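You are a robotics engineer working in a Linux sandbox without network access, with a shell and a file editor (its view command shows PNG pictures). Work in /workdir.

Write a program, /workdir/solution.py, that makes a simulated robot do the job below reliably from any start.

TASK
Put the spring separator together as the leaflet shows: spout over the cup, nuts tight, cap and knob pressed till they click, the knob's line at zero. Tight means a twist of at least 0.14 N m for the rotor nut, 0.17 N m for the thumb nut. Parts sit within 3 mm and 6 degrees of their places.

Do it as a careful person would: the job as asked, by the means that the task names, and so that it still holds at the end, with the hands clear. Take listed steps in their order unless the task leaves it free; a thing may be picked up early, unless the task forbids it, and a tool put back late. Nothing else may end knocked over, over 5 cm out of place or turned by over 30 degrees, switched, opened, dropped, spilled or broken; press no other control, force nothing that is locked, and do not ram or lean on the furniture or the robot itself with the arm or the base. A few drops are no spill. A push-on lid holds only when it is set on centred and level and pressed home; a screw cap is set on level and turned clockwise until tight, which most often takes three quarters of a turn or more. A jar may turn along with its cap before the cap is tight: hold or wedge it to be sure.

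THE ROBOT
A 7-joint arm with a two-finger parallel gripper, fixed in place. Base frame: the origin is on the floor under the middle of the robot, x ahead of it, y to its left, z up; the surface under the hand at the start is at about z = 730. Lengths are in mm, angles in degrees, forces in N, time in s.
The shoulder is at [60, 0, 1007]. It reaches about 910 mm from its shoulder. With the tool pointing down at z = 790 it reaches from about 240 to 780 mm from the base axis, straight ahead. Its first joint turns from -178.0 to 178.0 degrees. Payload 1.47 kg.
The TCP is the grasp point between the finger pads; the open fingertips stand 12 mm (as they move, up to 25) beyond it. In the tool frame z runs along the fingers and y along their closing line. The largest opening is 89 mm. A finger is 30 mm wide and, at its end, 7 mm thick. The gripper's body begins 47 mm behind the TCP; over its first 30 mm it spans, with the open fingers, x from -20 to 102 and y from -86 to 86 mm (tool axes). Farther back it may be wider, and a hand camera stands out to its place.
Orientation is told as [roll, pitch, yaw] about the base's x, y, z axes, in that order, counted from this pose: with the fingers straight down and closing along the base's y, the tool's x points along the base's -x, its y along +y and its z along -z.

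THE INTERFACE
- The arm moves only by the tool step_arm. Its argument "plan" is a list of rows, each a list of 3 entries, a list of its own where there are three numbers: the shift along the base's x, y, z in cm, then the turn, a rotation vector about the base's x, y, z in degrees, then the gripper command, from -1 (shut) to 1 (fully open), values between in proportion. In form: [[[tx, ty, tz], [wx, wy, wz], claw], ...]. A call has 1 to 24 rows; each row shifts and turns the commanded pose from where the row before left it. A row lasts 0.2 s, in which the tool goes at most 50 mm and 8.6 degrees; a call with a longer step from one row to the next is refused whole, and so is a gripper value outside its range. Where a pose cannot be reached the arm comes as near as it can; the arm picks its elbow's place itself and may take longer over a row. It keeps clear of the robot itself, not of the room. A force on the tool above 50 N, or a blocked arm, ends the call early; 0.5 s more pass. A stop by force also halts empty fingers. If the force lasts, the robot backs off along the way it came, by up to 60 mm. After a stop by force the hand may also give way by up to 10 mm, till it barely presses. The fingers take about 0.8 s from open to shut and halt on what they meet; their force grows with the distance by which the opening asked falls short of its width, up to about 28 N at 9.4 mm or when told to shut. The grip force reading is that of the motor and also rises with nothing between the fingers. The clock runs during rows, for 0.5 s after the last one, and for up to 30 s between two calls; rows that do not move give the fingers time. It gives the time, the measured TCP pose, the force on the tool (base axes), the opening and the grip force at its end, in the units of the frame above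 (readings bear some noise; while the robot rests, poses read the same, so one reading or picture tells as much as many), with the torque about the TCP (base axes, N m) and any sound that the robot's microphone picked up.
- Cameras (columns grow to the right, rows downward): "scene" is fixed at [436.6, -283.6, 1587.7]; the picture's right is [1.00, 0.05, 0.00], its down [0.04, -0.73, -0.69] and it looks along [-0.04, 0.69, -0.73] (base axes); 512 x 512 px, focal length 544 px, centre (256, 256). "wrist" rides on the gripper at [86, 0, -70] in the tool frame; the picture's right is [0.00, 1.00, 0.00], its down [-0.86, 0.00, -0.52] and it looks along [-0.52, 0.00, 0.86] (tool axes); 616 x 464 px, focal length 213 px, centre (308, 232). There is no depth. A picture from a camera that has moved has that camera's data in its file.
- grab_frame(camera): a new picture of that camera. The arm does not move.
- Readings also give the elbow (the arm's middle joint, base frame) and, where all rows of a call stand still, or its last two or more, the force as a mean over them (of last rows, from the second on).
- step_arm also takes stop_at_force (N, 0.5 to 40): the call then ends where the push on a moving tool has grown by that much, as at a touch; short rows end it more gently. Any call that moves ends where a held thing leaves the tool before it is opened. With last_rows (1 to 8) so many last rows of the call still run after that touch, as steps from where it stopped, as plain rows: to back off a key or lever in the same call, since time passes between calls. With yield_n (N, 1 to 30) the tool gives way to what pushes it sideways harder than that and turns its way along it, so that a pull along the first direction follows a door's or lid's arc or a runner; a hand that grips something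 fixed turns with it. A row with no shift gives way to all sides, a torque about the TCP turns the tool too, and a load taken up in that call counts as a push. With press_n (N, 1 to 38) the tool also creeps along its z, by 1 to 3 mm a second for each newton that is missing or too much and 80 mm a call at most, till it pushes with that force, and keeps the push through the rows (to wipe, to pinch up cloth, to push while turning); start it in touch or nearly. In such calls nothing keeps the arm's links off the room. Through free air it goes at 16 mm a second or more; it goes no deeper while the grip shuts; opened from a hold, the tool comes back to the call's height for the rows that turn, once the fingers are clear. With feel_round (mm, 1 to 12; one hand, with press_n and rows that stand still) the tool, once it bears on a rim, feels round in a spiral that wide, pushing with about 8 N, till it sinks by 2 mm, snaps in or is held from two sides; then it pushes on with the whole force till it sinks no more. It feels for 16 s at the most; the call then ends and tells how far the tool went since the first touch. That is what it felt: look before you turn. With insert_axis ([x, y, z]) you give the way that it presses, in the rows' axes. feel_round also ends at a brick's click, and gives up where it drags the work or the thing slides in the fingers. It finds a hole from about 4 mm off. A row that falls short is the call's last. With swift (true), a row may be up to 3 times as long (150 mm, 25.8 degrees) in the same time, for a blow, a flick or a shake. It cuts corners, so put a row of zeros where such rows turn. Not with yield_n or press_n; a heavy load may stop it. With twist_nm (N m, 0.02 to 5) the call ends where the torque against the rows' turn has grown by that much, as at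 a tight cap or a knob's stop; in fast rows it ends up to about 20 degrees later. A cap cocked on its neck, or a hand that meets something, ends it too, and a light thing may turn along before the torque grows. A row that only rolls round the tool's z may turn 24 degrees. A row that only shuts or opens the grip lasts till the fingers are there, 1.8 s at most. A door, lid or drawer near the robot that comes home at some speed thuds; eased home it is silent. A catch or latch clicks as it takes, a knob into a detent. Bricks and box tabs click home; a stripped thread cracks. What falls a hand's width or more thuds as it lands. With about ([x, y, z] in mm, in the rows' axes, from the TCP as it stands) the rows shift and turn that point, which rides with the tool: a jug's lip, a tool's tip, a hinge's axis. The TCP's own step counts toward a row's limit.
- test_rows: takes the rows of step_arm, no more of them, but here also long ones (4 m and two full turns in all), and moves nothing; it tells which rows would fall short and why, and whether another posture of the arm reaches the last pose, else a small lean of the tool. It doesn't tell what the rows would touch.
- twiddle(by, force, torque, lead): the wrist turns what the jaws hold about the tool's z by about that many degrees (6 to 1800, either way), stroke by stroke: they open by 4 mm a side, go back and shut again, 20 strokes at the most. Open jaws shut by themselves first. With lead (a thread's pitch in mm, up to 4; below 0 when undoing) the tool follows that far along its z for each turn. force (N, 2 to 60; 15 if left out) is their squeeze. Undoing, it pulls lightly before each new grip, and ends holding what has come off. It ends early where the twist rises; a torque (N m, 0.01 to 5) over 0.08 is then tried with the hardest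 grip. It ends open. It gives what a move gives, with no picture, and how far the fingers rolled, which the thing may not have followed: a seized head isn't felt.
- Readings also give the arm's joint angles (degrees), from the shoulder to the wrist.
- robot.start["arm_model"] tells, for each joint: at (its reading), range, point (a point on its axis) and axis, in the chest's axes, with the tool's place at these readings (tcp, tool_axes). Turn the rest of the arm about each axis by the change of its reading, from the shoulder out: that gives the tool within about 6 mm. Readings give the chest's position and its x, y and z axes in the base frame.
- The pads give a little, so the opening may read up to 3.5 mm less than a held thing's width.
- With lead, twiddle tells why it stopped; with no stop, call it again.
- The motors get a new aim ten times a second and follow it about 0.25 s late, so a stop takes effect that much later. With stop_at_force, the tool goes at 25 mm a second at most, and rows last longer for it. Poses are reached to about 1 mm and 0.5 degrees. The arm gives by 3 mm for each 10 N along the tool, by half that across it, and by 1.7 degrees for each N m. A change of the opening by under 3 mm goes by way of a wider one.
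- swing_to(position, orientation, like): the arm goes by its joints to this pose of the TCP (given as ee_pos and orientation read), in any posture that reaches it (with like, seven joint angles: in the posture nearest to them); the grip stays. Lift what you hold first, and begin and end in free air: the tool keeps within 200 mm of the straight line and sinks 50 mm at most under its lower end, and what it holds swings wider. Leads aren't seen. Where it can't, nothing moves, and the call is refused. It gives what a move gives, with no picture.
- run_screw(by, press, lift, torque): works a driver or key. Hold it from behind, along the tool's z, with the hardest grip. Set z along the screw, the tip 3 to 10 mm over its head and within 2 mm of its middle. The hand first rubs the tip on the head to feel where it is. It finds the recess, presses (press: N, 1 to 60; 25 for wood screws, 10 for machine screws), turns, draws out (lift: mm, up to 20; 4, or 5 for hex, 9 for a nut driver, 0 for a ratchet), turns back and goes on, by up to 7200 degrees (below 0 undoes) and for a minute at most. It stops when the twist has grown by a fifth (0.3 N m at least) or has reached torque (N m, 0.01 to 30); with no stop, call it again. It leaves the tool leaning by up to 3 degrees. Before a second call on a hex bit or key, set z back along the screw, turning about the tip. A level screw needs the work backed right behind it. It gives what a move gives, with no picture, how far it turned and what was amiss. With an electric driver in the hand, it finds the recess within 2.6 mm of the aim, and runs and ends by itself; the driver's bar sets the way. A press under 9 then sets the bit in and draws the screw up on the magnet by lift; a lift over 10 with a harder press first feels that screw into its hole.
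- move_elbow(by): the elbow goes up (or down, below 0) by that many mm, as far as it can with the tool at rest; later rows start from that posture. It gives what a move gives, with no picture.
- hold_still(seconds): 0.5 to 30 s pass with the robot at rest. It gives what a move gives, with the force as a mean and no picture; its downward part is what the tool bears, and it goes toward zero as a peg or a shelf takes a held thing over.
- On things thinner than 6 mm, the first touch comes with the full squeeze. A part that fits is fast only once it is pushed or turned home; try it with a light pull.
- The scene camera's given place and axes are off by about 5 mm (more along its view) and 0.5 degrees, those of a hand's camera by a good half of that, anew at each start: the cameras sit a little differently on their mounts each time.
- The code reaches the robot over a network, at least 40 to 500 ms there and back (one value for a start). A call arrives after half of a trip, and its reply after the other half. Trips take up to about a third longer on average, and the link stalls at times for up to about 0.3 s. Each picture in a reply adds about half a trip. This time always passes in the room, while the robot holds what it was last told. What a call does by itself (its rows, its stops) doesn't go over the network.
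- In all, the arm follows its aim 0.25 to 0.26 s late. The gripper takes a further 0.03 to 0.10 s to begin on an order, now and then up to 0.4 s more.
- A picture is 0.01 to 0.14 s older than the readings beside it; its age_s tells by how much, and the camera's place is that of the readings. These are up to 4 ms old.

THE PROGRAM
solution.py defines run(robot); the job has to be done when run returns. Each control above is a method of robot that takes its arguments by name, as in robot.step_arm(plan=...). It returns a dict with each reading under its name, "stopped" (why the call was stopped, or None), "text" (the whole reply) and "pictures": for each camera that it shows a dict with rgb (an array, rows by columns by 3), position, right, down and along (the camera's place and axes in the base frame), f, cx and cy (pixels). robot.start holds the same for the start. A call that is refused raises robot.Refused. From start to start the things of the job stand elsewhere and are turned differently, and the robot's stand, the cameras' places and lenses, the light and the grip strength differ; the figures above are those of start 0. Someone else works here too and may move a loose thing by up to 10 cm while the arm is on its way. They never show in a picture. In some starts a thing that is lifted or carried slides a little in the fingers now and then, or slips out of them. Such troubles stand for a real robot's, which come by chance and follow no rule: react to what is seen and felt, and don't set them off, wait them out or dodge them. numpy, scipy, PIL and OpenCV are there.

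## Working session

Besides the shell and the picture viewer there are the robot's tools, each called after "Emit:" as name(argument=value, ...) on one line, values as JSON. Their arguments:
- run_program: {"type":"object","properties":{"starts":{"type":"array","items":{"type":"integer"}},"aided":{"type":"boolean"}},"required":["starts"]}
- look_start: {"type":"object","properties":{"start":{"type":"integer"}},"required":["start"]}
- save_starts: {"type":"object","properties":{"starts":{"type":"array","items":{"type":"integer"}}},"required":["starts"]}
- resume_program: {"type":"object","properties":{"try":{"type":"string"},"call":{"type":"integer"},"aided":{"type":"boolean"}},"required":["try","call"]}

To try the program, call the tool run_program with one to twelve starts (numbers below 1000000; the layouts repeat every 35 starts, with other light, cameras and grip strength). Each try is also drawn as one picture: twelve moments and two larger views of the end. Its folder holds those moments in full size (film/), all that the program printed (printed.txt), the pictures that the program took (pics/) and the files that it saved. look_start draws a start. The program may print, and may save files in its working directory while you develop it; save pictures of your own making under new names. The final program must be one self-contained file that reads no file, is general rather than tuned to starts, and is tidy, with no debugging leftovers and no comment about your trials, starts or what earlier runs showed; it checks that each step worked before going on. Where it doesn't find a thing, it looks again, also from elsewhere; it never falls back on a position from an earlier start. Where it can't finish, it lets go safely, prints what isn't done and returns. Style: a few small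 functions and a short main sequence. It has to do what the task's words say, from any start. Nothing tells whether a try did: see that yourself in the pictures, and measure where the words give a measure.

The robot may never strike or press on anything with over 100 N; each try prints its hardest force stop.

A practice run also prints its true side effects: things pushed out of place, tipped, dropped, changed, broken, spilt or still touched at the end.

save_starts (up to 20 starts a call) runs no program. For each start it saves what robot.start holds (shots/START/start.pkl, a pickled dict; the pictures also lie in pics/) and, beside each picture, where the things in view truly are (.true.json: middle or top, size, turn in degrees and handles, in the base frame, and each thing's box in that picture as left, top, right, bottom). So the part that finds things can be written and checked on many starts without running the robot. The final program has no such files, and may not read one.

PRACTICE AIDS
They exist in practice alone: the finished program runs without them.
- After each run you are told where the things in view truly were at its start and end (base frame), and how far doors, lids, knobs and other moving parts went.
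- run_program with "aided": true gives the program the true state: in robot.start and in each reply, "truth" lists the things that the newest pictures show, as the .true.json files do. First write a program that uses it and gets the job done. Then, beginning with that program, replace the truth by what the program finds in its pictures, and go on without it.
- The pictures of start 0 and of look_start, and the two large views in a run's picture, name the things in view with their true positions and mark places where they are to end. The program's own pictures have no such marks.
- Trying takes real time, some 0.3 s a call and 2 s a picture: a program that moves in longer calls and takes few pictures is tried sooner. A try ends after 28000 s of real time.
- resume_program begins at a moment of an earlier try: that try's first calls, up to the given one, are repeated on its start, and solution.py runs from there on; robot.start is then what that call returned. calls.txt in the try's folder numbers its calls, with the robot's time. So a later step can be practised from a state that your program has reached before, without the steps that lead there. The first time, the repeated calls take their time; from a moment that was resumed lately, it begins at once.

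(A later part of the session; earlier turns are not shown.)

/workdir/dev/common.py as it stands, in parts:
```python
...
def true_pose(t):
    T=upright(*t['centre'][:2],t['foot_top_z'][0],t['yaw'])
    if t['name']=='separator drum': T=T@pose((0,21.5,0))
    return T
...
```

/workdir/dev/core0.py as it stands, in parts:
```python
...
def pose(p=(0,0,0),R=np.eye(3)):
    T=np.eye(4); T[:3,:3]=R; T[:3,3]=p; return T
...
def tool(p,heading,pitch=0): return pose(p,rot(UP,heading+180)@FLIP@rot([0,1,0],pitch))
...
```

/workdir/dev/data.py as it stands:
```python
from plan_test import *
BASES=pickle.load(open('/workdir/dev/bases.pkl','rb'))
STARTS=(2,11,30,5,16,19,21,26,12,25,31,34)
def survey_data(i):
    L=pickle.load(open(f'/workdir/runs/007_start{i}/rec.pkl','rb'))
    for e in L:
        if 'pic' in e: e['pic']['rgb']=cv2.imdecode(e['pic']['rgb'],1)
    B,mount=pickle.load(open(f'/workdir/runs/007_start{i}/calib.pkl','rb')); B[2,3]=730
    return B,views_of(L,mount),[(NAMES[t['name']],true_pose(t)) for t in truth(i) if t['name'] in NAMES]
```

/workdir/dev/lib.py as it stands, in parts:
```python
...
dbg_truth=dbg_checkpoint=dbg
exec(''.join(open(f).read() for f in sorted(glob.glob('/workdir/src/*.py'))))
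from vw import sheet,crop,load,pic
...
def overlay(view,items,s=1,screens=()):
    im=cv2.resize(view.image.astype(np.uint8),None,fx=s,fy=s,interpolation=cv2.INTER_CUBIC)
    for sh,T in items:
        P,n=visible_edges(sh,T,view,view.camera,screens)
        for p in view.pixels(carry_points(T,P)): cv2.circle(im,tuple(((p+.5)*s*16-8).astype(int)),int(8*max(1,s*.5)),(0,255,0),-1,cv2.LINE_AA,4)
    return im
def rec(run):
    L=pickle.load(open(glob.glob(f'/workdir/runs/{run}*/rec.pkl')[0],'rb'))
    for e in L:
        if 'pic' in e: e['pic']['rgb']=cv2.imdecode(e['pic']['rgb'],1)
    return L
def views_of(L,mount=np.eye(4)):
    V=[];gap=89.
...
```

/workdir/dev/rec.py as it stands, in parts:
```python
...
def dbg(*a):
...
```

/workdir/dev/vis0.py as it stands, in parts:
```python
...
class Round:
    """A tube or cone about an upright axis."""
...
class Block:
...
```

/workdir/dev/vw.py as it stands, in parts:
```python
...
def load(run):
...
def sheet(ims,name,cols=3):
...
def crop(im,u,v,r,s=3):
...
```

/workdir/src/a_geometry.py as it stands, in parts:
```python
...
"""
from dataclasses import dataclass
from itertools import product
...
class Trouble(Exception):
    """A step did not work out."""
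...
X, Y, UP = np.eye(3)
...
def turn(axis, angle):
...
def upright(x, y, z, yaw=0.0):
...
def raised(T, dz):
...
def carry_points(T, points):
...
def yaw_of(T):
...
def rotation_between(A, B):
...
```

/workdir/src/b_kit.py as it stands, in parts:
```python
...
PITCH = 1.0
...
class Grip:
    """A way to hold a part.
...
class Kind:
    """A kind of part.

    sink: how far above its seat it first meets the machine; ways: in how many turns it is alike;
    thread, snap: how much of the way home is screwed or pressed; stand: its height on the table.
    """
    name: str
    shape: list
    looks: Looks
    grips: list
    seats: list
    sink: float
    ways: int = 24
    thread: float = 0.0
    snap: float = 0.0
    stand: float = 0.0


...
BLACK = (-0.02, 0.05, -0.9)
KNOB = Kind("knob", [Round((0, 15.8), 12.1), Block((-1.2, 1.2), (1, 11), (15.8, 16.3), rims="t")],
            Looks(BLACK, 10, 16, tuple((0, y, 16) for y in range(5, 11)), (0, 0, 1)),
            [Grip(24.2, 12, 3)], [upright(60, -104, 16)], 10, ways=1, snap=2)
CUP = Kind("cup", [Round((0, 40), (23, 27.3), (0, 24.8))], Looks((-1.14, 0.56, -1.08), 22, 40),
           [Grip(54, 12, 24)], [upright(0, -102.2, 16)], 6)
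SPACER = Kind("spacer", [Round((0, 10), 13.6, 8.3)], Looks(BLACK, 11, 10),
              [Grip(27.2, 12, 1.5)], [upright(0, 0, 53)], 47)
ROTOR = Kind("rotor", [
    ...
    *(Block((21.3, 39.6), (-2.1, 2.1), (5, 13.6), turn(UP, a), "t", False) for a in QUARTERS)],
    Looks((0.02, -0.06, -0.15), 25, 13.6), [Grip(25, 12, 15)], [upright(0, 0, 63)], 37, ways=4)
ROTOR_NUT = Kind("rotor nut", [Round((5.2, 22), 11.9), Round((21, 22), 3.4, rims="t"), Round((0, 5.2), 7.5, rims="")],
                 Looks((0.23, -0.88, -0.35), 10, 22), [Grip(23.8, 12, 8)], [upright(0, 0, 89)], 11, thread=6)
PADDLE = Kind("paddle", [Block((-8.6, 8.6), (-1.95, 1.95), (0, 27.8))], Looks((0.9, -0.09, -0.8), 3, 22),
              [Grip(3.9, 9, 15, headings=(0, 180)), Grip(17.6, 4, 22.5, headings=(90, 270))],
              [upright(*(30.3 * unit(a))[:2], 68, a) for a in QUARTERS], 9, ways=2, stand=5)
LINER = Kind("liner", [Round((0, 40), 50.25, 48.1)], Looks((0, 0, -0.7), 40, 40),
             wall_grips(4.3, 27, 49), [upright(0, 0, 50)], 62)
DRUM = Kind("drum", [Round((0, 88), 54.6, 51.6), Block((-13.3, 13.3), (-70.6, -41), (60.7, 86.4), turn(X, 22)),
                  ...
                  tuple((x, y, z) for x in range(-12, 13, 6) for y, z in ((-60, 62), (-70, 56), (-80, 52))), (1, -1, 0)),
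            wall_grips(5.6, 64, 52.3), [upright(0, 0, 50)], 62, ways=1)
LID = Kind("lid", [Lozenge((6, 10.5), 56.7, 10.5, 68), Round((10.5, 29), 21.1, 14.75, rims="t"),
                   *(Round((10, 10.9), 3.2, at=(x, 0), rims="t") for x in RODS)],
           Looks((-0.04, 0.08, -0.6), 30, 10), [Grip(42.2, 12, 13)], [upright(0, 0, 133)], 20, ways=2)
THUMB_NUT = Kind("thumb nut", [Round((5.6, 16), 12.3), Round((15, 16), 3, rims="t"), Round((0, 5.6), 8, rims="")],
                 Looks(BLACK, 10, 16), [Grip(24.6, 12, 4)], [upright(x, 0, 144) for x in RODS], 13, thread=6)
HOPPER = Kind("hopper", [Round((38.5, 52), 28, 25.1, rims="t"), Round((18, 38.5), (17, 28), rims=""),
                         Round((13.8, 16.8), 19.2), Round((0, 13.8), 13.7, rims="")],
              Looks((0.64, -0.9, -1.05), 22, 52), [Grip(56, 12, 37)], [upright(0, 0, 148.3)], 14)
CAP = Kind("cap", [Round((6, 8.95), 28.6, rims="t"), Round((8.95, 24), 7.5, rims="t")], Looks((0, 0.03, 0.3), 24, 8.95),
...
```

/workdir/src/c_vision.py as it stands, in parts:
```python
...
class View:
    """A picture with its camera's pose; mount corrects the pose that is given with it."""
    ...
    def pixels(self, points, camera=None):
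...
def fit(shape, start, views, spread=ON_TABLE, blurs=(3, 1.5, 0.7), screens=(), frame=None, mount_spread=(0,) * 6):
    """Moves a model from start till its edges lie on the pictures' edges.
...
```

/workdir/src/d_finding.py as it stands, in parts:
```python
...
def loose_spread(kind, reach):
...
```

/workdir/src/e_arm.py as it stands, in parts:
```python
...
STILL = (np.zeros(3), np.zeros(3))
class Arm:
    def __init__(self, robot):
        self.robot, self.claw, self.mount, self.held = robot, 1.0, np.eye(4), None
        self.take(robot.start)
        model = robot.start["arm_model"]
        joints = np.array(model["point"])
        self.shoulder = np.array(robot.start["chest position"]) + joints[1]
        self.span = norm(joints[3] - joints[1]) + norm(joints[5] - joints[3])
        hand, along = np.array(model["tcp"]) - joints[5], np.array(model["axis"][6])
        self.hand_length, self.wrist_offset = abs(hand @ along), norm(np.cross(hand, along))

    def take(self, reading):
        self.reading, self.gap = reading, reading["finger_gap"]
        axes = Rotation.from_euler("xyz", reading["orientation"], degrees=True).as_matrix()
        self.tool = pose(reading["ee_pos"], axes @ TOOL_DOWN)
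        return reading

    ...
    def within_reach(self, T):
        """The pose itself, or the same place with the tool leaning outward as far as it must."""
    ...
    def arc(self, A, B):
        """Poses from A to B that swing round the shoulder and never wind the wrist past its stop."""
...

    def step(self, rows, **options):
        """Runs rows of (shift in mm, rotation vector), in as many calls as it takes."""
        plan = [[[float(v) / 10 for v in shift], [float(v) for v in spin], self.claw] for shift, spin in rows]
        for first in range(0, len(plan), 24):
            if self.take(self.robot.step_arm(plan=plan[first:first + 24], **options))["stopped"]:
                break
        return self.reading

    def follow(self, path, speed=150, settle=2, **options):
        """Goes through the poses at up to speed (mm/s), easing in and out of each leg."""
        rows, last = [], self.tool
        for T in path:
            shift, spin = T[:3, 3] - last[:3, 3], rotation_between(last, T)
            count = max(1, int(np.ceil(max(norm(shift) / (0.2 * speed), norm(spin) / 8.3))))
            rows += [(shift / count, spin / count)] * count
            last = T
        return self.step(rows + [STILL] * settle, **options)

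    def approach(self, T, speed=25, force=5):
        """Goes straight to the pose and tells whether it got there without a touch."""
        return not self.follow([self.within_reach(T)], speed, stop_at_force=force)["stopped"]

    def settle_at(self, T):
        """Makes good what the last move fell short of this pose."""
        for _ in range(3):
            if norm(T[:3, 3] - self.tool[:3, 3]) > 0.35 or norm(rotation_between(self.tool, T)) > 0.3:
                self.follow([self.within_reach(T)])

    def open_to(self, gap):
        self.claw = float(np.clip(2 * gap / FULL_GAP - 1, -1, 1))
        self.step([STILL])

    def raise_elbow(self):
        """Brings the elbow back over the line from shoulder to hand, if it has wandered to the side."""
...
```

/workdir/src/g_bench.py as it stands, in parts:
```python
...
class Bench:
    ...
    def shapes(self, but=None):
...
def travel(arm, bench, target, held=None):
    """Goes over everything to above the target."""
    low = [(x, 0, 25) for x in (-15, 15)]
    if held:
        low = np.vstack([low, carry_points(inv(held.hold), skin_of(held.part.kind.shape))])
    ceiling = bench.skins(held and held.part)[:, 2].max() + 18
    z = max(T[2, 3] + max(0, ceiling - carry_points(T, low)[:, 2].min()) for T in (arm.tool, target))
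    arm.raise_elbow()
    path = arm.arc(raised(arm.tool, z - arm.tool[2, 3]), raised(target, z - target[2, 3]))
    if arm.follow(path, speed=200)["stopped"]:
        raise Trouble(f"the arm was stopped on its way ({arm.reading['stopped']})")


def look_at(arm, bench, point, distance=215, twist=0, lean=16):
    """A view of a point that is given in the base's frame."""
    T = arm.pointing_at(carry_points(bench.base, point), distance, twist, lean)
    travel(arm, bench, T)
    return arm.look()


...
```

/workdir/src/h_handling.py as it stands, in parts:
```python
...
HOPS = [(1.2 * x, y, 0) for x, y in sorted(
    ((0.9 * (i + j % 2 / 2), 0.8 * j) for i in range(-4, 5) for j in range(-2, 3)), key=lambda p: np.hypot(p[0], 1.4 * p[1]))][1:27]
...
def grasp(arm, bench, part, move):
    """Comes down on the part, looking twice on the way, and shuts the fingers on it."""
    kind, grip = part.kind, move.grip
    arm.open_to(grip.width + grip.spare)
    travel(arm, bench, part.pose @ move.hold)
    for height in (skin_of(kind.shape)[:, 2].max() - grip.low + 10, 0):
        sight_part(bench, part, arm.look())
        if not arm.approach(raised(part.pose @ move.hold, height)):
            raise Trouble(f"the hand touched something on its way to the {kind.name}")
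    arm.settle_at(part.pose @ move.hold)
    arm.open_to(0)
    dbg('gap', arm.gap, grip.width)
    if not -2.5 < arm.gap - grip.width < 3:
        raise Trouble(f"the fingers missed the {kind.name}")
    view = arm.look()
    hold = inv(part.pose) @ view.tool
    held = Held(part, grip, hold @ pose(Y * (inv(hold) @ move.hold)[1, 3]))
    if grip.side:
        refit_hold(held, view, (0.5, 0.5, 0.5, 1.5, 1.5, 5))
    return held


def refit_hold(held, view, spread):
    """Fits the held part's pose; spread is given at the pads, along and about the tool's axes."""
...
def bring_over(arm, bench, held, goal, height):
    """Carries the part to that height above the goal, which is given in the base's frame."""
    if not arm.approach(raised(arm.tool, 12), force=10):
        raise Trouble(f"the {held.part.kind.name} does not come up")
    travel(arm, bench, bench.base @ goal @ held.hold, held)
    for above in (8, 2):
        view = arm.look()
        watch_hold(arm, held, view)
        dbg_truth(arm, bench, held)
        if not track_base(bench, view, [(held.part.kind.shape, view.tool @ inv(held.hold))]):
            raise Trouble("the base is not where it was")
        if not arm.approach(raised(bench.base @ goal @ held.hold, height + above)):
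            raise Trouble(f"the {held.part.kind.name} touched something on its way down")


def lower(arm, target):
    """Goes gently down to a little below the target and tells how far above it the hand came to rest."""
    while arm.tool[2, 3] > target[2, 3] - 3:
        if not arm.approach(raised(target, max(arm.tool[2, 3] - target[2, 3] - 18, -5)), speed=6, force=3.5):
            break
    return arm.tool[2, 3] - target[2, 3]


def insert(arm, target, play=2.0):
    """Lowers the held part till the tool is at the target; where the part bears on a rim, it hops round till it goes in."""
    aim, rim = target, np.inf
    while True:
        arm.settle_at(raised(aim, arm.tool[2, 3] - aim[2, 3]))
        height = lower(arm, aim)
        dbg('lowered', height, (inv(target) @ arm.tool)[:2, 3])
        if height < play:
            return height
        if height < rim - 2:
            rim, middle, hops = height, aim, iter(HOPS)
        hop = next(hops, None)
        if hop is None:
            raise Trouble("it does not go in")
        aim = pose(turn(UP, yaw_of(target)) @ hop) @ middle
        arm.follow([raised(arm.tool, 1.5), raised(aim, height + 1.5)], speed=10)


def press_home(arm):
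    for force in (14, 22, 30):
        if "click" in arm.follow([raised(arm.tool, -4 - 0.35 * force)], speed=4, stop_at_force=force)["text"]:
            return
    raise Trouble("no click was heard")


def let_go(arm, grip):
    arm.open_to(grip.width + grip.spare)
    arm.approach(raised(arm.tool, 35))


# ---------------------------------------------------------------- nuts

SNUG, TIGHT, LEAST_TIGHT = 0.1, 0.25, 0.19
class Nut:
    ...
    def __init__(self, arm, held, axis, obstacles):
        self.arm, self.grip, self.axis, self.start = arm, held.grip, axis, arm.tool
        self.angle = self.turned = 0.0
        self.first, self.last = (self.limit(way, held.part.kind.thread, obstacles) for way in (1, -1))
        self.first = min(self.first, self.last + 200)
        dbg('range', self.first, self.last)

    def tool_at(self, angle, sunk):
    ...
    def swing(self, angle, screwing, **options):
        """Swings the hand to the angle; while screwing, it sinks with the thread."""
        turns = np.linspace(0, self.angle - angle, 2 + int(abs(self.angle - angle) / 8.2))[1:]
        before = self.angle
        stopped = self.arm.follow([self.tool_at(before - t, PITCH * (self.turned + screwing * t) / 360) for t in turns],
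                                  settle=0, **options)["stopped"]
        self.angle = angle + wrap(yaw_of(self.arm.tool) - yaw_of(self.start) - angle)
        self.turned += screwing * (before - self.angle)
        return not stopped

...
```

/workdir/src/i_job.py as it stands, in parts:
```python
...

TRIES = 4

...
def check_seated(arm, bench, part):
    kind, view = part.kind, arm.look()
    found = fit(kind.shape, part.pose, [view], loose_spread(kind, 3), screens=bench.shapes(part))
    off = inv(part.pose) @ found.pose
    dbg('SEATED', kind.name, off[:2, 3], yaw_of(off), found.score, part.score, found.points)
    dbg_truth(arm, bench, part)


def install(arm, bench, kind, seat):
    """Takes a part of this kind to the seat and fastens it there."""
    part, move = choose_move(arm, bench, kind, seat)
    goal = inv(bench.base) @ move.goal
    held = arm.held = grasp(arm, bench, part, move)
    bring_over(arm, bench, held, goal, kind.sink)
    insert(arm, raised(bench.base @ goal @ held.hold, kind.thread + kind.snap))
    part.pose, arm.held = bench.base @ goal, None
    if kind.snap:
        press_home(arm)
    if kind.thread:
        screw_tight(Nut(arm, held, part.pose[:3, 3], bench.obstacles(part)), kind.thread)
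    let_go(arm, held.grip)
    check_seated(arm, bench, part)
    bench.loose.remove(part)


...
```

```bash
cd /workdir/dev; cat > err2.py <<'E'
from lib import *
import sys
np.set_printoptions(suppress=True,linewidth=200)
L=rec(sys.argv[1]); cmd=np.array(pickle.load(open('/workdir/shots/%s/start.pkl'%sys.argv[1].split('start')[1],'rb'))['ee_pos']); print(cmd)
for e in L:
    if 'pic' in e:
        v=View(e['pic']); print(e['n'],'cmd',np.round(cmd,2),'true',np.round(v.tool[:3,3],2),'d',np.round(v.tool[:3,3]-cmd,2),'read',p,o); continue
    p=np.array(e['ee_pos']); o=e['orientation']
    if e['call']=='step_arm': cmd=cmd+sum(np.array(r[0]) for r in e['args']['plan'])*10
E
python3 err2.py 011_start11
```

```text
[ 234.8  274.7 1088.2]
4 cmd [465.96 468.09 930.  ] true [468.91 466.26 930.12] d [ 2.95 -1.84  0.12] read [468.3 466.1 929.9] [0.2, -0.2, -101.0]
6 cmd [465.96 468.09 930.  ] true [468.92 466.27 930.3 ] d [ 2.96 -1.83  0.3 ] read [468.3 466.2 930.2] [0.3, -0.1, -101.0]
8 cmd [465.96 468.09 930.  ] true [468.92 466.27 930.3 ] d [ 2.96 -1.83  0.3 ] read [468.4 466.2 930.1] [0.3, -0.1, -101.0]
10 cmd [465.96 468.09 930.  ] true [468.92 466.27 930.31] d [ 2.96 -1.83  0.31] read [468.3 466.2 930.2] [0.3, -0.1, -101.0]
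12 cmd [466.07 468.34 930.1 ] true [467.93 466.67 930.19] d [ 1.87 -1.67  0.09] read [467.3 466.7 930.3] [0.3, -0.1, -101.0]
14 cmd [465.67 468.61 930.23] true [467.16 468.36 930.3 ] d [ 1.49 -0.25  0.07] read [466.7 468.2 930.4] [0.3, -0.1, -101.0]
16 cmd [465.51 468.79 930.34] true [466.25 469.37 930.39] d [0.74 0.59 0.05] read [466.1 469.6 930.4] [0.3, -0.1, -101.0]
18 cmd [465.6  468.8  930.51] true [466.25 469.38 930.38] d [ 0.65  0.58 -0.12] read [466.1 469.5 930.4] [0.3, -0.1, -101.0]
20 cmd [465.38 468.75 930.36] true [466.25 469.38 930.38] d [0.87 0.63 0.02] read [466.1 469.5 930.4] [0.3, -0.1, -101.0]
22 cmd [465.56 468.76 930.27] true [466.25 469.38 930.39] d [0.69 0.62 0.11] read [466.1 469.5 930.4] [0.3, -0.1, -101.0]
24 cmd [465.33 468.68 930.28] true [466.25 469.37 930.39] d [0.92 0.69 0.11] read [466.1 469.5 930.4] [0.3, -0.1, -101.0]
26 cmd [465.24 469.07 930.58] true [466.25 469.37 930.39] d [ 1.01  0.3  -0.19] read [466.1 469.5 930.4] [0.3, -0.1, -101.0]
28 cmd [462.53 467.18 930.4 ] true [463.14 468.16 930.21] d [ 0.61  0.98 -0.2 ] read [463.  467.9 930.2] [0.3, -0.1, -101.0]
30 cmd [462.11 467.39 930.62] true [463.24 468.16 930.21] d [ 1.13  0.76 -0.41] read [463.  467.9 930.2] [0.3, -0.1, -101.0]
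32 cmd [464.23 466.28 930.24] true [465.04 467.28 930.08] d [ 0.81  1.   -0.16] read [465.  467.3 930.1] [0.3, -0.1, -101.0]
34 cmd [466.27 466.93 930.91] true [466.63 468.18 930.18] d [ 0.36  1.25 -0.72] read [466.5 468.2 930.5] [0.3, -0.1, -101.0]
36 cmd [465.76 465.28 931.07] true [467.06 466.98 930.38] d [ 1.3   1.7  -0.69] read [466.9 466.8 930.2] [0.3, -0.1, -101.0]
38 cmd [465.87 464.05 930.39] true [466.46 465.25 930.32] d [ 0.6   1.2  -0.08] read [466.2 465.1 930.4] [0.3, -0.1, -101.0]
40 cmd [465.79 463.11 930.29] true [466.91 463.89 930.48] d [1.12 0.78 0.19] read [466.7 463.8 930.4] [0.3, -0.1, -101.0]
42 cmd [465.89 463.14 929.79] true [466.91 463.88 930.38] d [1.02 0.74 0.6 ] read [466.7 463.8 930.3] [0.3, -0.1, -101.0]
44 cmd [466.48 464.04 930.11] true [466.91 463.88 930.38] d [ 0.43 -0.15  0.28] read [466.7 463.8 930.3] [0.3, -0.1, -101.0]
46 cmd [465.66 464.77 929.61] true [466.05 464.25 929.42] d [ 0.38 -0.52 -0.18] read [465.6 464.1 929.2] [0.3, -0.2, -101.0]
48 cmd [466.54 463.7  930.52] true [467.45 463.88 930.48] d [ 0.91  0.19 -0.04] read [466.9 464.  930.3] [0.3, -0.1, -101.0]
50 cmd [466.52 462.45 930.21] true [466.86 462.75 929.51] d [ 0.34  0.31 -0.69] read [466.5 462.7 929.3] [0.3, -0.2, -101.0]
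52 cmd [466.58 462.72 929.22] true [466.87 462.86 929.51] d [0.29 0.14 0.28] read [466.5 462.8 929.5] [0.3, -0.1, -101.0]
54 cmd [465.47 462.92 928.76] true [465.86 463.54 928.33] d [ 0.39  0.62 -0.43] read [465.5 463.2 928.3] [0.2, -0.2, -101.0]
56 cmd [465.47 462.92 919.16] true [466.15 463.56 918.41] d [ 0.68  0.64 -0.75] read [465.8 463.6 918.4] [0.3, -0.1, -101.0]
58 cmd [465.47 462.92 909.56] true [465.03 464.46 909.21] d [-0.44  1.54 -0.35] read [464.7 464.1 909. ] [0.3, -0.2, -101.0]
60 cmd [465.47 462.92 899.96] true [466.41 463.65 899.73] d [ 0.94  0.73 -0.23] read [466.2 463.3 899.7] [0.2, -0.2, -101.0]
62 cmd [465.47 462.92 890.36] true [465.72 463.75 889.82] d [ 0.25  0.83 -0.54] read [465.2 464.1 889.9] [0.3, -0.2, -101.0]
64 cmd [465.47 462.92 880.76] true [466.95 463.48 879.58] d [ 1.48  0.56 -1.17] read [466.6 463.3 879.6] [0.3, -0.1, -101.0]
66 cmd [465.47 462.92 871.16] true [465.51 463.44 870.34] d [ 0.04  0.52 -0.81] read [465.2 463.5 870.1] [0.3, -0.2, -101.0]
68 cmd [465.47 462.92 871.16] true [466.84 463.77 870.79] d [ 1.37  0.85 -0.36] read [466.5 463.4 870.8] [0.3, -0.1, -101.0]
70 cmd [465.47 462.92 871.16] true [465.92 463.75 871.32] d [0.45 0.83 0.16] read [465.5 463.9 871.5] [0.3, -0.1, -101.0]
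72 cmd [465.47 462.92 871.16] true [467.35 463.67 871.49] d [1.88 0.76 0.33] read [467.2 463.6 871.3] [0.3, -0.2, -101.0]
74 cmd [465.47 462.92 871.16] true [465.96 464.35 870.31] d [ 0.49  1.44 -0.85] read [465.8 464.3 870.4] [0.3, -0.2, -101.0]
76 cmd [465.47 462.92 871.16] true [466.04 464.18 871.58] d [0.57 1.26 0.42] read [465.8 464.  871.6] [0.2, -0.2, -101.0]
78 cmd [465.47 462.92 871.16] true [464.93 464.76 870.01] d [-0.54  1.84 -1.15] read [464.9 464.5 870.2] [0.3, -0.2, -101.0]
80 cmd [465.47 462.92 881.16] true [466.04 463.79 880.27] d [ 0.57  0.87 -0.89] read [465.8 463.9 880.3] [0.3, -0.1, -101.0]
82 cmd [465.47 462.92 891.16] true [465.74 463.58 889.99] d [ 0.27  0.66 -1.17] read [465.3 463.3 890.3] [0.3, -0.1, -101.0]
84 cmd [465.47 462.92 901.16] true [465.64 464.07 899.69] d [ 0.17  1.15 -1.46] read [465.5 463.9 899.7] [0.3, -0.1, -101.0]
86 cmd [465.47 462.92 911.16] true [466.68 463.37 910.09] d [ 1.21  0.45 -1.07] read [466.5 463.3 909.9] [0.3, -0.1, -101.0]
88 cmd [465.47 462.92 921.16] true [466.45 463.15 920.32] d [ 0.98  0.23 -0.83] read [466.4 463.1 920.1] [0.3, -0.1, -101.0]
90 cmd [465.47 462.92 931.16] true [466.53 463.08 930.08] d [ 1.06  0.17 -1.08] read [466.1 462.8 930.2] [0.3, -0.1, -101.0]
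92 cmd [465.47 462.92 931.16] true [466.53 463.01 930.  ] d [ 1.06  0.09 -1.16] read [466.1 462.8 929.9] [-0.2, -0.1, -101.5]
94 cmd [465.47 462.92 931.16] true [466.82 463.84 931.06] d [ 1.35  0.92 -0.1 ] read [466.5 463.5 931.1] [-0.2, -0.1, -101.5]
96 cmd [465.47 462.92 931.16] true [467.23 463.89 930.8 ] d [ 1.75  0.97 -0.36] read [466.6 463.6 931.3] [-0.8, -0.5, -101.5]
98 cmd [465.47 462.92 931.16] true [467.31 464.6  930.67] d [ 1.84  1.68 -0.49] read [466.9 464.3 930.8] [-0.7, 0.0, -102.0]
```

```bash
cd /workdir/dev; cat >> lib.py <<'E'
def state(run,k): return pickle.load(open(glob.glob(f'/workdir/runs/{run}*/state_{k}.pkl')[0],'rb'))
E
cat > kn.py <<'E'
from data import *
np.set_printoptions(suppress=True,linewidth=200)
ims=[];D=[]
for i in (0,2,11,34):
    s=state(f'010_start{i}',0); V=views_of(rec(f'010_start{i}'),s['mount'])
    k=0
    for v in V[10:24]:
        t=[t for t in (v.truth or []) if t['name']=='speed knob']
        if not t: continue
        T=true_pose(t[0]); d=norm(v.camera[:3,3]-T[:3,3])
        if d>200 or k>3: continue
        k+=1; D.append((i,v,T,t[0]['foot_top_z'][0]>731))
        f=fit(KNOB.shape,T,[v],(2,2,0,0,0,8))
        u=v.pixels(f.pose[:3,3]+UP*10); im=overlay(v,[(KNOB.shape,f.pose)],4); ims.append(crop(im,*(u*4),150,1))
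sheet(ims,'knob',4)
for z in (15.9,16.3,16.7,17.1):
  for y in ((1,11),):
    sh=[Round((0,15.8),12.1),Block((-1.2,1.2),y,(15.8,z),rims='t')]
    F=[fit(sh,T,[v],(2,2,0,0,0,8)) for i,v,T,h in D]
    print(z,np.round([yaw_of(inv(d[2])@f.pose) for d,f in zip(D,F)],1),np.mean([f.score for f in F]).round(3))
E
python3 kn.py
```

```text
15.9 [ 3.   3.3  6.7  5.  -5.8 -6.6 -7.7 -8.4  4.6  7.8 11.1 10.  -3.2  3.4  2.5  3.6] 0.618
16.3 [ 1.9  1.4  4.7  3.5 -3.6 -3.6 -5.8 -6.2  2.3  4.2  7.6  7.  -3.1  2.7  1.4  2.1] 0.633
16.7 [ 0.8  0.4  3.4  1.9 -1.1 -0.7 -3.5 -3.6  0.2  0.9  4.6  3.8 -2.6  1.5  0.3  1.1] 0.636
17.1 [-0.2 -0.9  2.1  0.7  1.   2.  -0.1 -0.2 -2.1 -1.9  0.8  1.  -2.5  0.3 -1.   0. ] 0.624
```

View /workdir/v/knob.png

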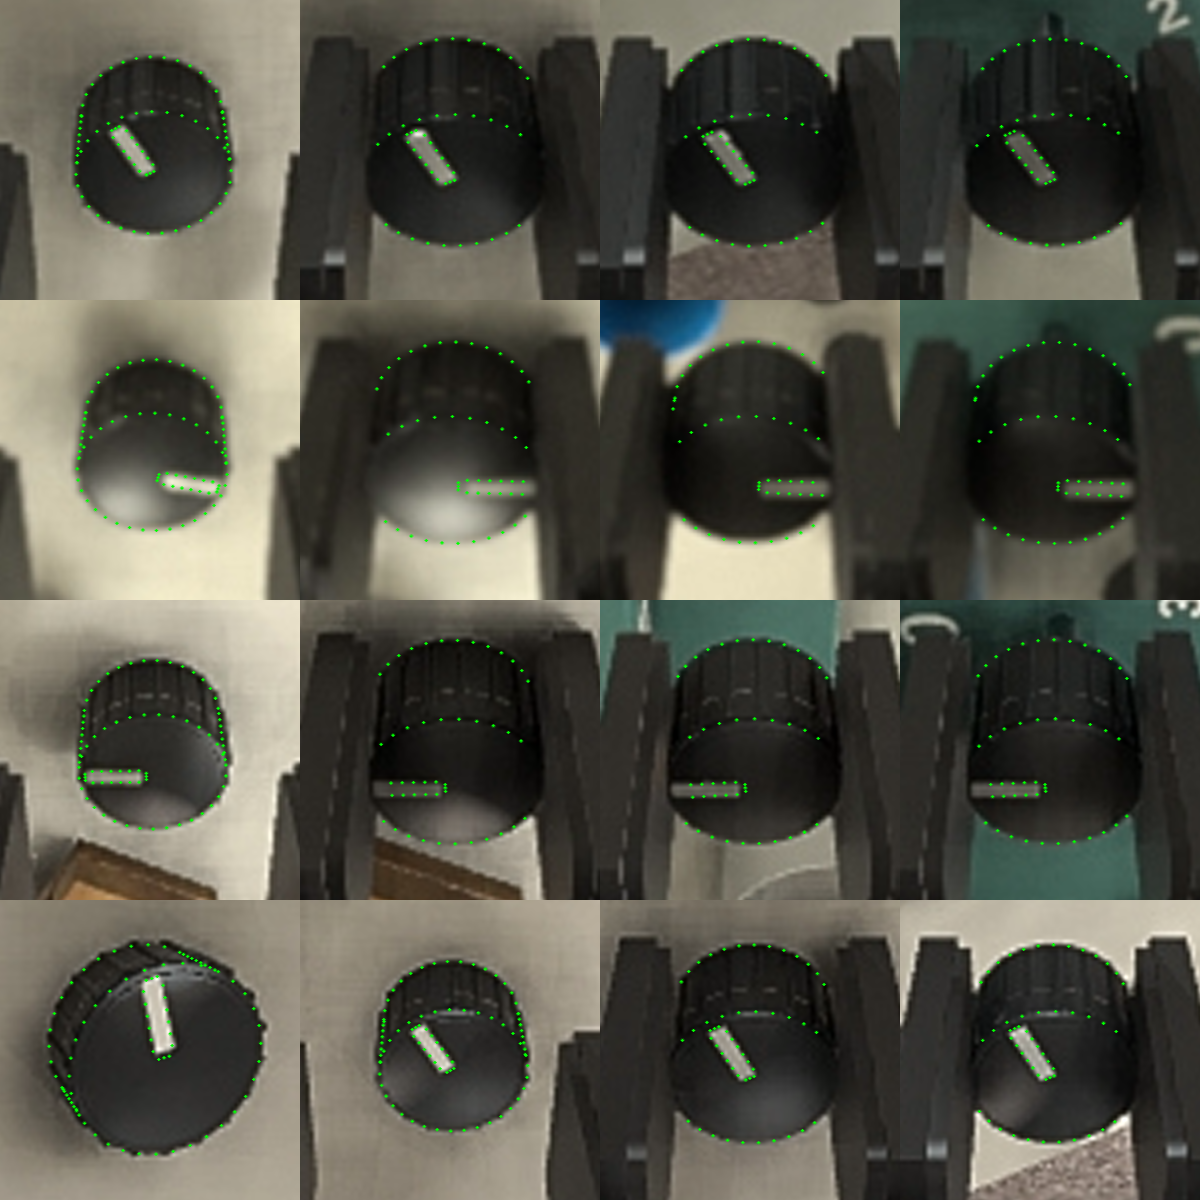

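```bash
cd /workdir
python3 - <<'E'
import re
def sub(path,*pairs):
    p='/workdir/src/'+path; s=open(p).read()
    for a,b in zip(pairs[::2],pairs[1::2]):
        assert a in s,(path,a); s=s.replace(a,b)
    open(p,'w').write(s)
def cut(path,a,b,new):
    p='/workdir/src/'+path; s=open(p).read(); i=s.index(a); j=s.index(b,i) if b else len(s)
    open(p,'w').write(s[:i]+new+s[j:])
open('/workdir/dev/ed.py','w').write('''
def sub(path,*pairs):
    p='/workdir/src/'+path; s=open(p).read()
    for a,b in zip(pairs[::2],pairs[1::2]):
        assert a in s,(path,a); s=s.replace(a,b)
    open(p,'w').write(s)
def cut(path,a,b,new):
    p='/workdir/src/'+path; s=open(p).read(); i=s.index(a); j=s.index(b,i) if b else len(s)
    open(p,'w').write(s[:i]+new+s[j:])
''')
sub('b_kit.py','(15.8, 16.3)','(15.8, 17)','(0, y, 16) for','(0, y, 17) for','Grip(24.2, 12, 3)','Grip(24.2, 12, 6)',
 '''    sink: how far above its seat it first meets the machine; ways: in how many turns it is alike;
''','''    sink: how far above its seat it first meets the machine; play: how far above its seat it is past every rim;
    ways: in how many turns it is alike;
''','    sink: float\n','    sink: float\n    play: float\n',
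 '16)], 10, ways=1','16)], 10, 3.5, ways=1','-102.2, 16)], 6)','-102.2, 16)], 6, 2)','53)], 47)','53)], 47, 4.5)','37, ways=4','37, 7, ways=4','11, thread','11, 2.7, thread',
 '9, ways=2','9, 4.5, ways=2','49), [upright(0, 0, 50)], 62)','49), [upright(0, 0, 50)], 62, 2)','62, ways=1','62, 5, ways=1','20, ways=2','20, 2.5, ways=2','13, thread','13, 3, thread','148.3)], 14)','148.3)], 14, 6)','7, snap','7, 2, snap')
sub('e_arm.py','''        self.take(robot.start)
''','''        self.sounds = []
        self.take(robot.start)
        self.aim = self.tool
''','''        self.reading, self.gap = reading, reading["finger_gap"]
''','''        self.reading, self.gap = reading, reading["finger_gap"]
        self.sounds += re.findall("heard: (.*)", reading.get("text", ""))
''')
cut('e_arm.py','    def step(self','    def approach','''    def step(self, rows, **options):
        """Runs rows of (shift in mm, rotation vector), in as many calls as it takes."""
        plan = [[[float(v) / 10 for v in shift], [float(v) for v in spin], self.claw] for shift, spin in rows]
        for first in range(0, len(plan), 24):
            if self.take(self.robot.step_arm(plan=plan[first:first + 24], **options))["stopped"]:
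                break
        return self.reading

    def follow(self, path, speed=150, settle=2, **options):
        """Goes through the poses at up to speed (mm/s) and tells whether it got to the last.

        The hand comes to rest at random round the commanded pose, so the aim only leans toward each reading.
        """
        rows, last = [], self.aim
        for T in path:
            shift, spin = T[:3, 3] - last[:3, 3], rotation_between(last, T)
            count = max(1, int(np.ceil(max(norm(shift) / (0.2 * speed), norm(spin) / 8.3))))
            rows += [(shift / count, spin / count)] * count
            last = T
        stopped = self.step(rows + [STILL] * settle, **options)["stopped"]
        miss, spin = self.tool[:3, 3] - last[:3, 3], rotation_between(last, self.tool)
        if stopped and norm(shift) > 1:
            last = pose(shift * (miss @ shift) / (shift @ shift)) @ last
            miss = self.tool[:3, 3] - last[:3, 3]
        trust = 1 if norm(miss) > 2.5 or norm(spin) > 1.5 else 0.35
        self.aim = pose(last[:3, 3] + trust * miss, turn(spin, trust) @ last[:3, :3])
        return not stopped

''')
cut('e_arm.py','    def approach','    def open_to','''    def approach(self, T, speed=25, force=5):
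        """Goes straight to the pose and tells whether it got there without a touch."""
        return self.follow([self.within_reach(T)], speed, stop_at_force=force)

''')
sub('a_geometry.py','from dataclasses import','import re\nfrom dataclasses import')
cut('g_bench.py','    z = max(T[2, 3]','def look_at','''    start, end = (raised(T, max(0, ceiling - carry_points(T, low)[:, 2].min())) for T in (arm.aim, target))
    arm.raise_elbow()
    if not arm.follow(arm.arc(start, end), speed=200):
        raise Trouble(f"the arm was stopped on its way ({arm.reading['stopped']})")


''')
sub('h_handling.py',"    arm.settle_at(part.pose @ move.hold)\n","",'''    if grip.side:
        refit_hold(held, view, (0.5, 0.5, 0.5, 1.5, 1.5, 5))
''','''    if grip.side:
        refit_hold(held, view, (0.5, 0.5, 0.5, 1.5, 1.5, 5))
    elif kind.ways < 24 and kind is not PADDLE:
        held.hold = inv(fit(kind.shape, view.tool @ inv(held.hold), [view], (0.5, 0.5, 0, 0, 0, 3)).pose) @ view.tool
''',"raised(arm.tool, 12)","raised(arm.aim, 12)","raised(arm.tool, 35)","raised(arm.aim, 35)",
"[1:27]","[:27]","self.start = arm, held.grip, axis, arm.tool","self.start = arm, held.grip, axis, arm.aim",
'''        stopped = self.arm.follow([self.tool_at(before - t, PITCH * (self.turned + screwing * t) / 360) for t in turns],
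                                  settle=0, **options)["stopped"]
''','''        free = self.arm.follow([self.tool_at(before - t, PITCH * (self.turned + screwing * t) / 360) for t in turns],
                               settle=0, **options)
''',"return not stopped","return free")
cut('h_handling.py','def lower','def let_go','''def lower(arm, target):
    """Goes gently down to a little below the target and tells how far above it the hand came to rest."""
    while arm.aim[2, 3] > target[2, 3] - 3:
        if not arm.approach(raised(target, max(arm.aim[2, 3] - target[2, 3] - 24, -5)), speed=6, force=3.5):
            break
    return arm.tool[2, 3] - target[2, 3]


def insert(arm, target, play):
    """Lowers the held part till the tool is at the target, or till the part is held from several sides.

    Where the part bears on a rim, it hops round till it goes in.
    """
    aim, rim, knocks = target, np.inf, 0
    while knocks < 3:
        height = lower(arm, aim)
        dbg('lowered', height, (inv(target) @ arm.tool)[:2, 3])
        if height < play:
            return
        if height < rim - 1.5:
            rim, middle, hops, knocks = height, aim, iter(HOPS), 0
        hop = next(hops, None)
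        if hop is None:
            raise Trouble("it does not go in")
        aim = pose(turn(UP, yaw_of(target)) @ hop) @ middle
        arm.follow([raised(arm.aim, 1.5), raised(aim, height + 1.5)], speed=10)
        knocks += norm(arm.reading["contact_force"][:2]) > 3.5


def press_home(arm, grip, target):
    """Presses the part down till it snaps; before each harder try the fingers take a fresh hold at the target."""
    for force in (14, 22, 30):
        if "snap" not in " ".join(arm.sounds):
            arm.approach(raised(arm.aim, -3 - 0.3 * force), speed=4, force=force)
        if "snap" in " ".join(arm.sounds):
            return
        arm.open_to(grip.width + grip.spare)
        arm.follow([target], speed=20)
        arm.open_to(0)
    raise Trouble("it does not snap home")


''')
sub('i_job.py','''    insert(arm, raised(bench.base @ goal @ held.hold, kind.thread + kind.snap))
''','''    arm.sounds.clear()
    insert(arm, raised(bench.base @ goal @ held.hold, kind.thread + kind.snap), kind.play)
''',"press_home(arm)","press_home(arm, held.grip, raised(part.pose @ move.hold, kind.snap))","raised(arm.tool, 35)","raised(arm.aim, 35)",
'''    found = fit(kind.shape, part.pose, [view], loose_spread(kind, 3), screens=bench.shapes(part))
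''','''    found = fit(kind.shape, part.pose, [view], (0.5, 0.5, 5, 0, 0, 8 * (kind.ways < 24)), screens=bench.shapes(part))
''',"off[:2, 3], yaw_of(off)","off[:3, 3], yaw_of(off)","TRIES = 4","TRIES = 3")
E
dev/build.sh full
```

```text
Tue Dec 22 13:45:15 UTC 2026
```

Emit:
run_program(starts=[0,2,11,34], aided=true)

```text
start 0: the program ran to its end; ended at 1540 s after 791 calls; force stops 0; side effects: none; picture: runs/012_start0/film.png
truly, at the start (base frame, mm): spacer ring middle [138.0, 445.0, 735.0], turned -168.0 degrees; rotor middle [237.0, 615.0, 743.0], turned -148.0 degrees; rotor paddle middle [323.0, 230.0, 749.0], turned 50.0 degrees; rotor paddle middle [347.0, 209.0, 749.0], turned 50.0 degrees; rotor paddle middle [372.0, 188.0, 749.0], turned 50.0 degrees; rotor paddle middle [396.0, 168.0, 749.0], turned 50.0 degrees; liner ring middle [92.0, 677.0, 750.0], turned 150.0 degrees; catch cup middle [393.0, 306.0, 750.0], turned 94.0 degrees; separator drum middle [188.0, 799.0, 774.0], turned -128.0 degrees; drum lid middle [661.0, 378.0, 744.0], turned 177.0 degrees; hopper middle [584.0, 257.0, 756.0], turned -43.0 degrees; rotor nut middle [31.0, 562.0, 741.0], turned -153.0 degrees; thumb nut middle [487.0, 368.0, 738.0], turned 100.0 degrees; thumb nut middle [507.0, 425.0, 738.0], turned 177.0 degrees; hopper cap middle [483.0, 217.0, 742.0], turned 30.0 degrees; speed knob middle [529.0, 318.0, 738.0], turned -46.0 degrees
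truly, at the end (base frame, mm): rotor middle [403.0, 524.0, 806.0], turned -135.0 degrees; rotor paddle middle [382.0, 502.0, 812.0], turned 45.0 degrees; rotor paddle middle [382.0, 545.0, 812.0], turned 135.0 degrees; rotor paddle middle [425.0, 545.0, 812.0], turned 45.0 degrees; liner ring middle [403.0, 523.0, 800.0], turned 150.0 degrees; catch cup middle [331.0, 451.0, 766.0], turned 109.0 degrees; separator drum middle [388.0, 508.0, 824.0], turned -45.0 degrees; drum lid middle [400.0, 526.0, 891.0], turned 135.0 degrees; hopper middle [584.0, 257.0, 756.0], turned -43.0 degrees; rotor nut middle [403.0, 523.0, 830.0], turned 45.0 degrees; thumb nut middle [355.0, 571.0, 880.0], turned -97.0 degrees; thumb nut middle [508.0, 426.0, 738.0], turned 176.0 degrees; hopper cap middle [483.0, 217.0, 742.0], turned 30.0 degrees; speed knob middle [372.0, 407.0, 755.0], turned -44.0 degrees; separator base middle [378.0, 498.0, 808.0], turned -45.0 degrees; paddle rest middle [359.0, 199.0, 736.0], turned -40.0 degrees
rotor: the arm was stopped on its way (stopped in row 7: the held thing left the tool; the commanded pose is now the measured one)
paddle: it does not go in
thumb nut: the thumb nut touched something on its way down
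thumb nut: the thumb nut touched something on its way down
thumb nut: the thumb nut touched something on its way down
not done: thumb nut, hopper, cap

start 2: the program ran to its end; ended at 1116 s after 545 calls; force stops 0; side effects: none; picture: runs/012_start2/film.png
truly, at the start (base frame, mm): spacer ring middle [309.0, 622.0, 735.0], turned -44.0 degrees; rotor middle [330.0, 429.0, 743.0], turned -138.0 degrees; rotor paddle middle [394.0, 360.0, 749.0], turned 27.0 degrees; rotor paddle middle [408.0, 332.0, 749.0], turned 27.0 degrees; rotor paddle middle [423.0, 303.0, 749.0], turned 27.0 degrees; rotor paddle middle [437.0, 275.0, 749.0], turned 27.0 degrees; liner ring middle [118.0, 704.0, 750.0], turned 87.0 degrees; catch cup middle [464.0, 398.0, 750.0], turned -44.0 degrees; separator drum middle [342.0, 759.0, 774.0], turned -60.0 degrees; drum lid middle [678.0, 514.0, 744.0], turned -26.0 degrees; hopper middle [625.0, 378.0, 756.0], turned -42.0 degrees; rotor nut middle [182.0, 563.0, 741.0], turned 63.0 degrees; thumb nut middle [515.0, 436.0, 738.0], turned -25.0 degrees; thumb nut middle [555.0, 414.0, 738.0], turned -33.0 degrees; hopper cap middle [526.0, 325.0, 742.0], turned -34.0 degrees; speed knob middle [589.0, 281.0, 738.0], turned 169.0 degrees
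truly, at the end (base frame, mm): rotor middle [473.0, 594.0, 806.0], turned -135.0 degrees; rotor paddle middle [395.0, 362.0, 749.0], turned 28.0 degrees; rotor paddle middle [409.0, 333.0, 749.0], turned 27.0 degrees; rotor paddle middle [427.0, 292.0, 744.0], turned 27.0 degrees; rotor paddle middle [438.0, 276.0, 749.0], turned 27.0 degrees; liner ring middle [118.0, 704.0, 750.0], turned 87.0 degrees; catch cup middle [401.0, 522.0, 767.0], turned -29.0 degrees; separator drum middle [342.0, 759.0, 774.0], turned -60.0 degrees; drum lid middle [678.0, 514.0, 744.0], turned -26.0 degrees; hopper middle [625.0, 378.0, 756.0], turned -42.0 degrees; rotor nut middle [474.0, 594.0, 830.0], turned 63.0 degrees; thumb nut middle [515.0, 436.0, 738.0], turned -25.0 degrees; thumb nut middle [555.0, 414.0, 738.0], turned -33.0 degrees; hopper cap middle [526.0, 325.0, 742.0], turned -34.0 degrees; speed knob middle [443.0, 478.0, 755.0], turned -45.0 degrees; separator base middle [448.0, 569.0, 808.0], turned -45.0 degrees
knob: the knob is not where it was
paddle: it does not go in
paddle: it does not go in
paddle: it does not go in
not done: paddle, paddle, paddle, paddle, liner, drum, lid, thumb nut, thumb nut, hopper, cap

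start 11: the program ran to its end; ended at 1360 s after 978 calls; force stops 0; side effects: none; picture: runs/012_start11/film.png
truly, at the start (base frame, mm): spacer ring middle [266.0, 459.0, 735.0], turned -59.0 degrees; rotor middle [367.0, 375.0, 743.0], turned 122.0 degrees; rotor paddle middle [447.0, 281.0, 749.0], turned 35.0 degrees; rotor paddle middle [465.0, 254.0, 749.0], turned 35.0 degrees; rotor paddle middle [483.0, 228.0, 749.0], turned 35.0 degrees; rotor paddle middle [501.0, 201.0, 749.0], turned 35.0 degrees; liner ring middle [296.0, 571.0, 750.0], turned 54.0 degrees; catch cup middle [533.0, 317.0, 750.0], turned 149.0 degrees; separator drum middle [373.0, 754.0, 774.0], turned 177.0 degrees; drum lid middle [773.0, 388.0, 744.0], turned -75.0 degrees; hopper middle [725.0, 240.0, 756.0], turned -27.0 degrees; rotor nut middle [202.0, 542.0, 741.0], turned -125.0 degrees; thumb nut middle [601.0, 340.0, 738.0], turned 81.0 degrees; thumb nut middle [668.0, 461.0, 738.0], turned -47.0 degrees; hopper cap middle [619.0, 251.0, 742.0], turned -45.0 degrees; speed knob middle [541.0, 173.0, 738.0], turned -29.0 degrees
truly, at the end (base frame, mm): rotor middle [544.0, 524.0, 806.0], turned 135.0 degrees; rotor paddle middle [447.0, 281.0, 749.0], turned 35.0 degrees; rotor paddle middle [465.0, 254.0, 749.0], turned 35.0 degrees; rotor paddle middle [483.0, 228.0, 749.0], turned 35.0 degrees; rotor paddle middle [501.0, 201.0, 749.0], turned 35.0 degrees; liner ring middle [296.0, 571.0, 750.0], turned 54.0 degrees; catch cup middle [472.0, 452.0, 766.0], turned 165.0 degrees; separator drum middle [373.0, 754.0, 774.0], turned 177.0 degrees; drum lid middle [773.0, 388.0, 744.0], turned -75.0 degrees; hopper middle [725.0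, 240.0, 756.0], turned -27.0 degrees; rotor nut middle [544.0, 524.0, 830.0], turned -133.0 degrees; thumb nut middle [601.0, 340.0, 738.0], turned 81.0 degrees; thumb nut middle [668.0, 461.0, 738.0], turned -47.0 degrees; hopper cap middle [619.0, 251.0, 742.0], turned -45.0 degrees; speed knob middle [513.0, 408.0, 755.0], turned -46.0 degrees; separator base middle [519.0, 498.0, 808.0], turned -45.0 degrees
rotor nut: the rotor nut does not come up
rotor nut: it does not get tight
rotor nut: no rotor nut is to be seen
not done: rotor nut, paddle, paddle, paddle, paddle, liner, drum, lid, thumb nut, thumb nut, hopper, cap

start 34: the program ran to its end; ended at 2114 s after 1344 calls; force stops 0; side effects: none; picture: runs/012_start34/film.png
truly, at the start (base frame, mm): spacer ring middle [260.0, 488.0, 735.0], turned -127.0 degrees; rotor middle [200.0, 583.0, 743.0], turned 13.0 degrees; rotor paddle middle [355.0, 276.0, 749.0], turned 65.0 degrees; rotor paddle middle [384.0, 263.0, 749.0], turned 65.0 degrees; rotor paddle middle [413.0, 249.0, 749.0], turned 65.0 degrees; rotor paddle middle [441.0, 235.0, 749.0], turned 65.0 degrees; liner ring middle [192.0, 805.0, 750.0], turned -108.0 degrees; catch cup middle [494.0, 354.0, 750.0], turned -49.0 degrees; separator drum middle [352.0, 663.0, 774.0], turned -142.0 degrees; drum lid middle [704.0, 451.0, 744.0], turned -153.0 degrees; hopper middle [646.0, 243.0, 756.0], turned -46.0 degrees; rotor nut middle [146.0, 674.0, 741.0], turned -156.0 degrees; thumb nut middle [556.0, 420.0, 738.0], turned 169.0 degrees; thumb nut middle [596.0, 297.0, 738.0], turned -87.0 degrees; hopper cap middle [535.0, 248.0, 742.0], turned -57.0 degrees; speed knob middle [618.0, 348.0, 738.0], turned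 -25.0 degrees
truly, at the end (base frame, mm): rotor middle [473.0, 523.0, 806.0], turned 45.0 degrees; rotor paddle middle [495.0, 501.0, 812.0], turned -46.0 degrees; liner ring middle [472.0, 524.0, 800.0], turned -126.0 degrees; catch cup middle [401.0, 451.0, 766.0], turned -16.0 degrees; separator drum middle [458.0, 508.0, 824.0], turned -44.0 degrees; drum lid middle [473.0, 522.0, 877.0], turned 135.0 degrees; hopper middle [473.0, 522.0, 904.0], turned -16.0 degrees; thumb nut middle [521.0, 475.0, 882.0], turned -59.0 degrees; thumb nut middle [425.0, 571.0, 882.0], turned -97.0 degrees; hopper cap middle [473.0, 522.0, 936.0], turned -37.0 degrees; speed knob middle [442.0, 407.0, 755.0], turned -45.0 degrees; separator base middle [448.0, 498.0, 808.0], turned -45.0 degrees; paddle rest middle [398.0, 256.0, 736.0], turned -25.0 degrees; separator leaflet middle [539.0, 766.0, 863.0], turned -52.0 degrees
cup: the cup is not where it was
the separator is together
```

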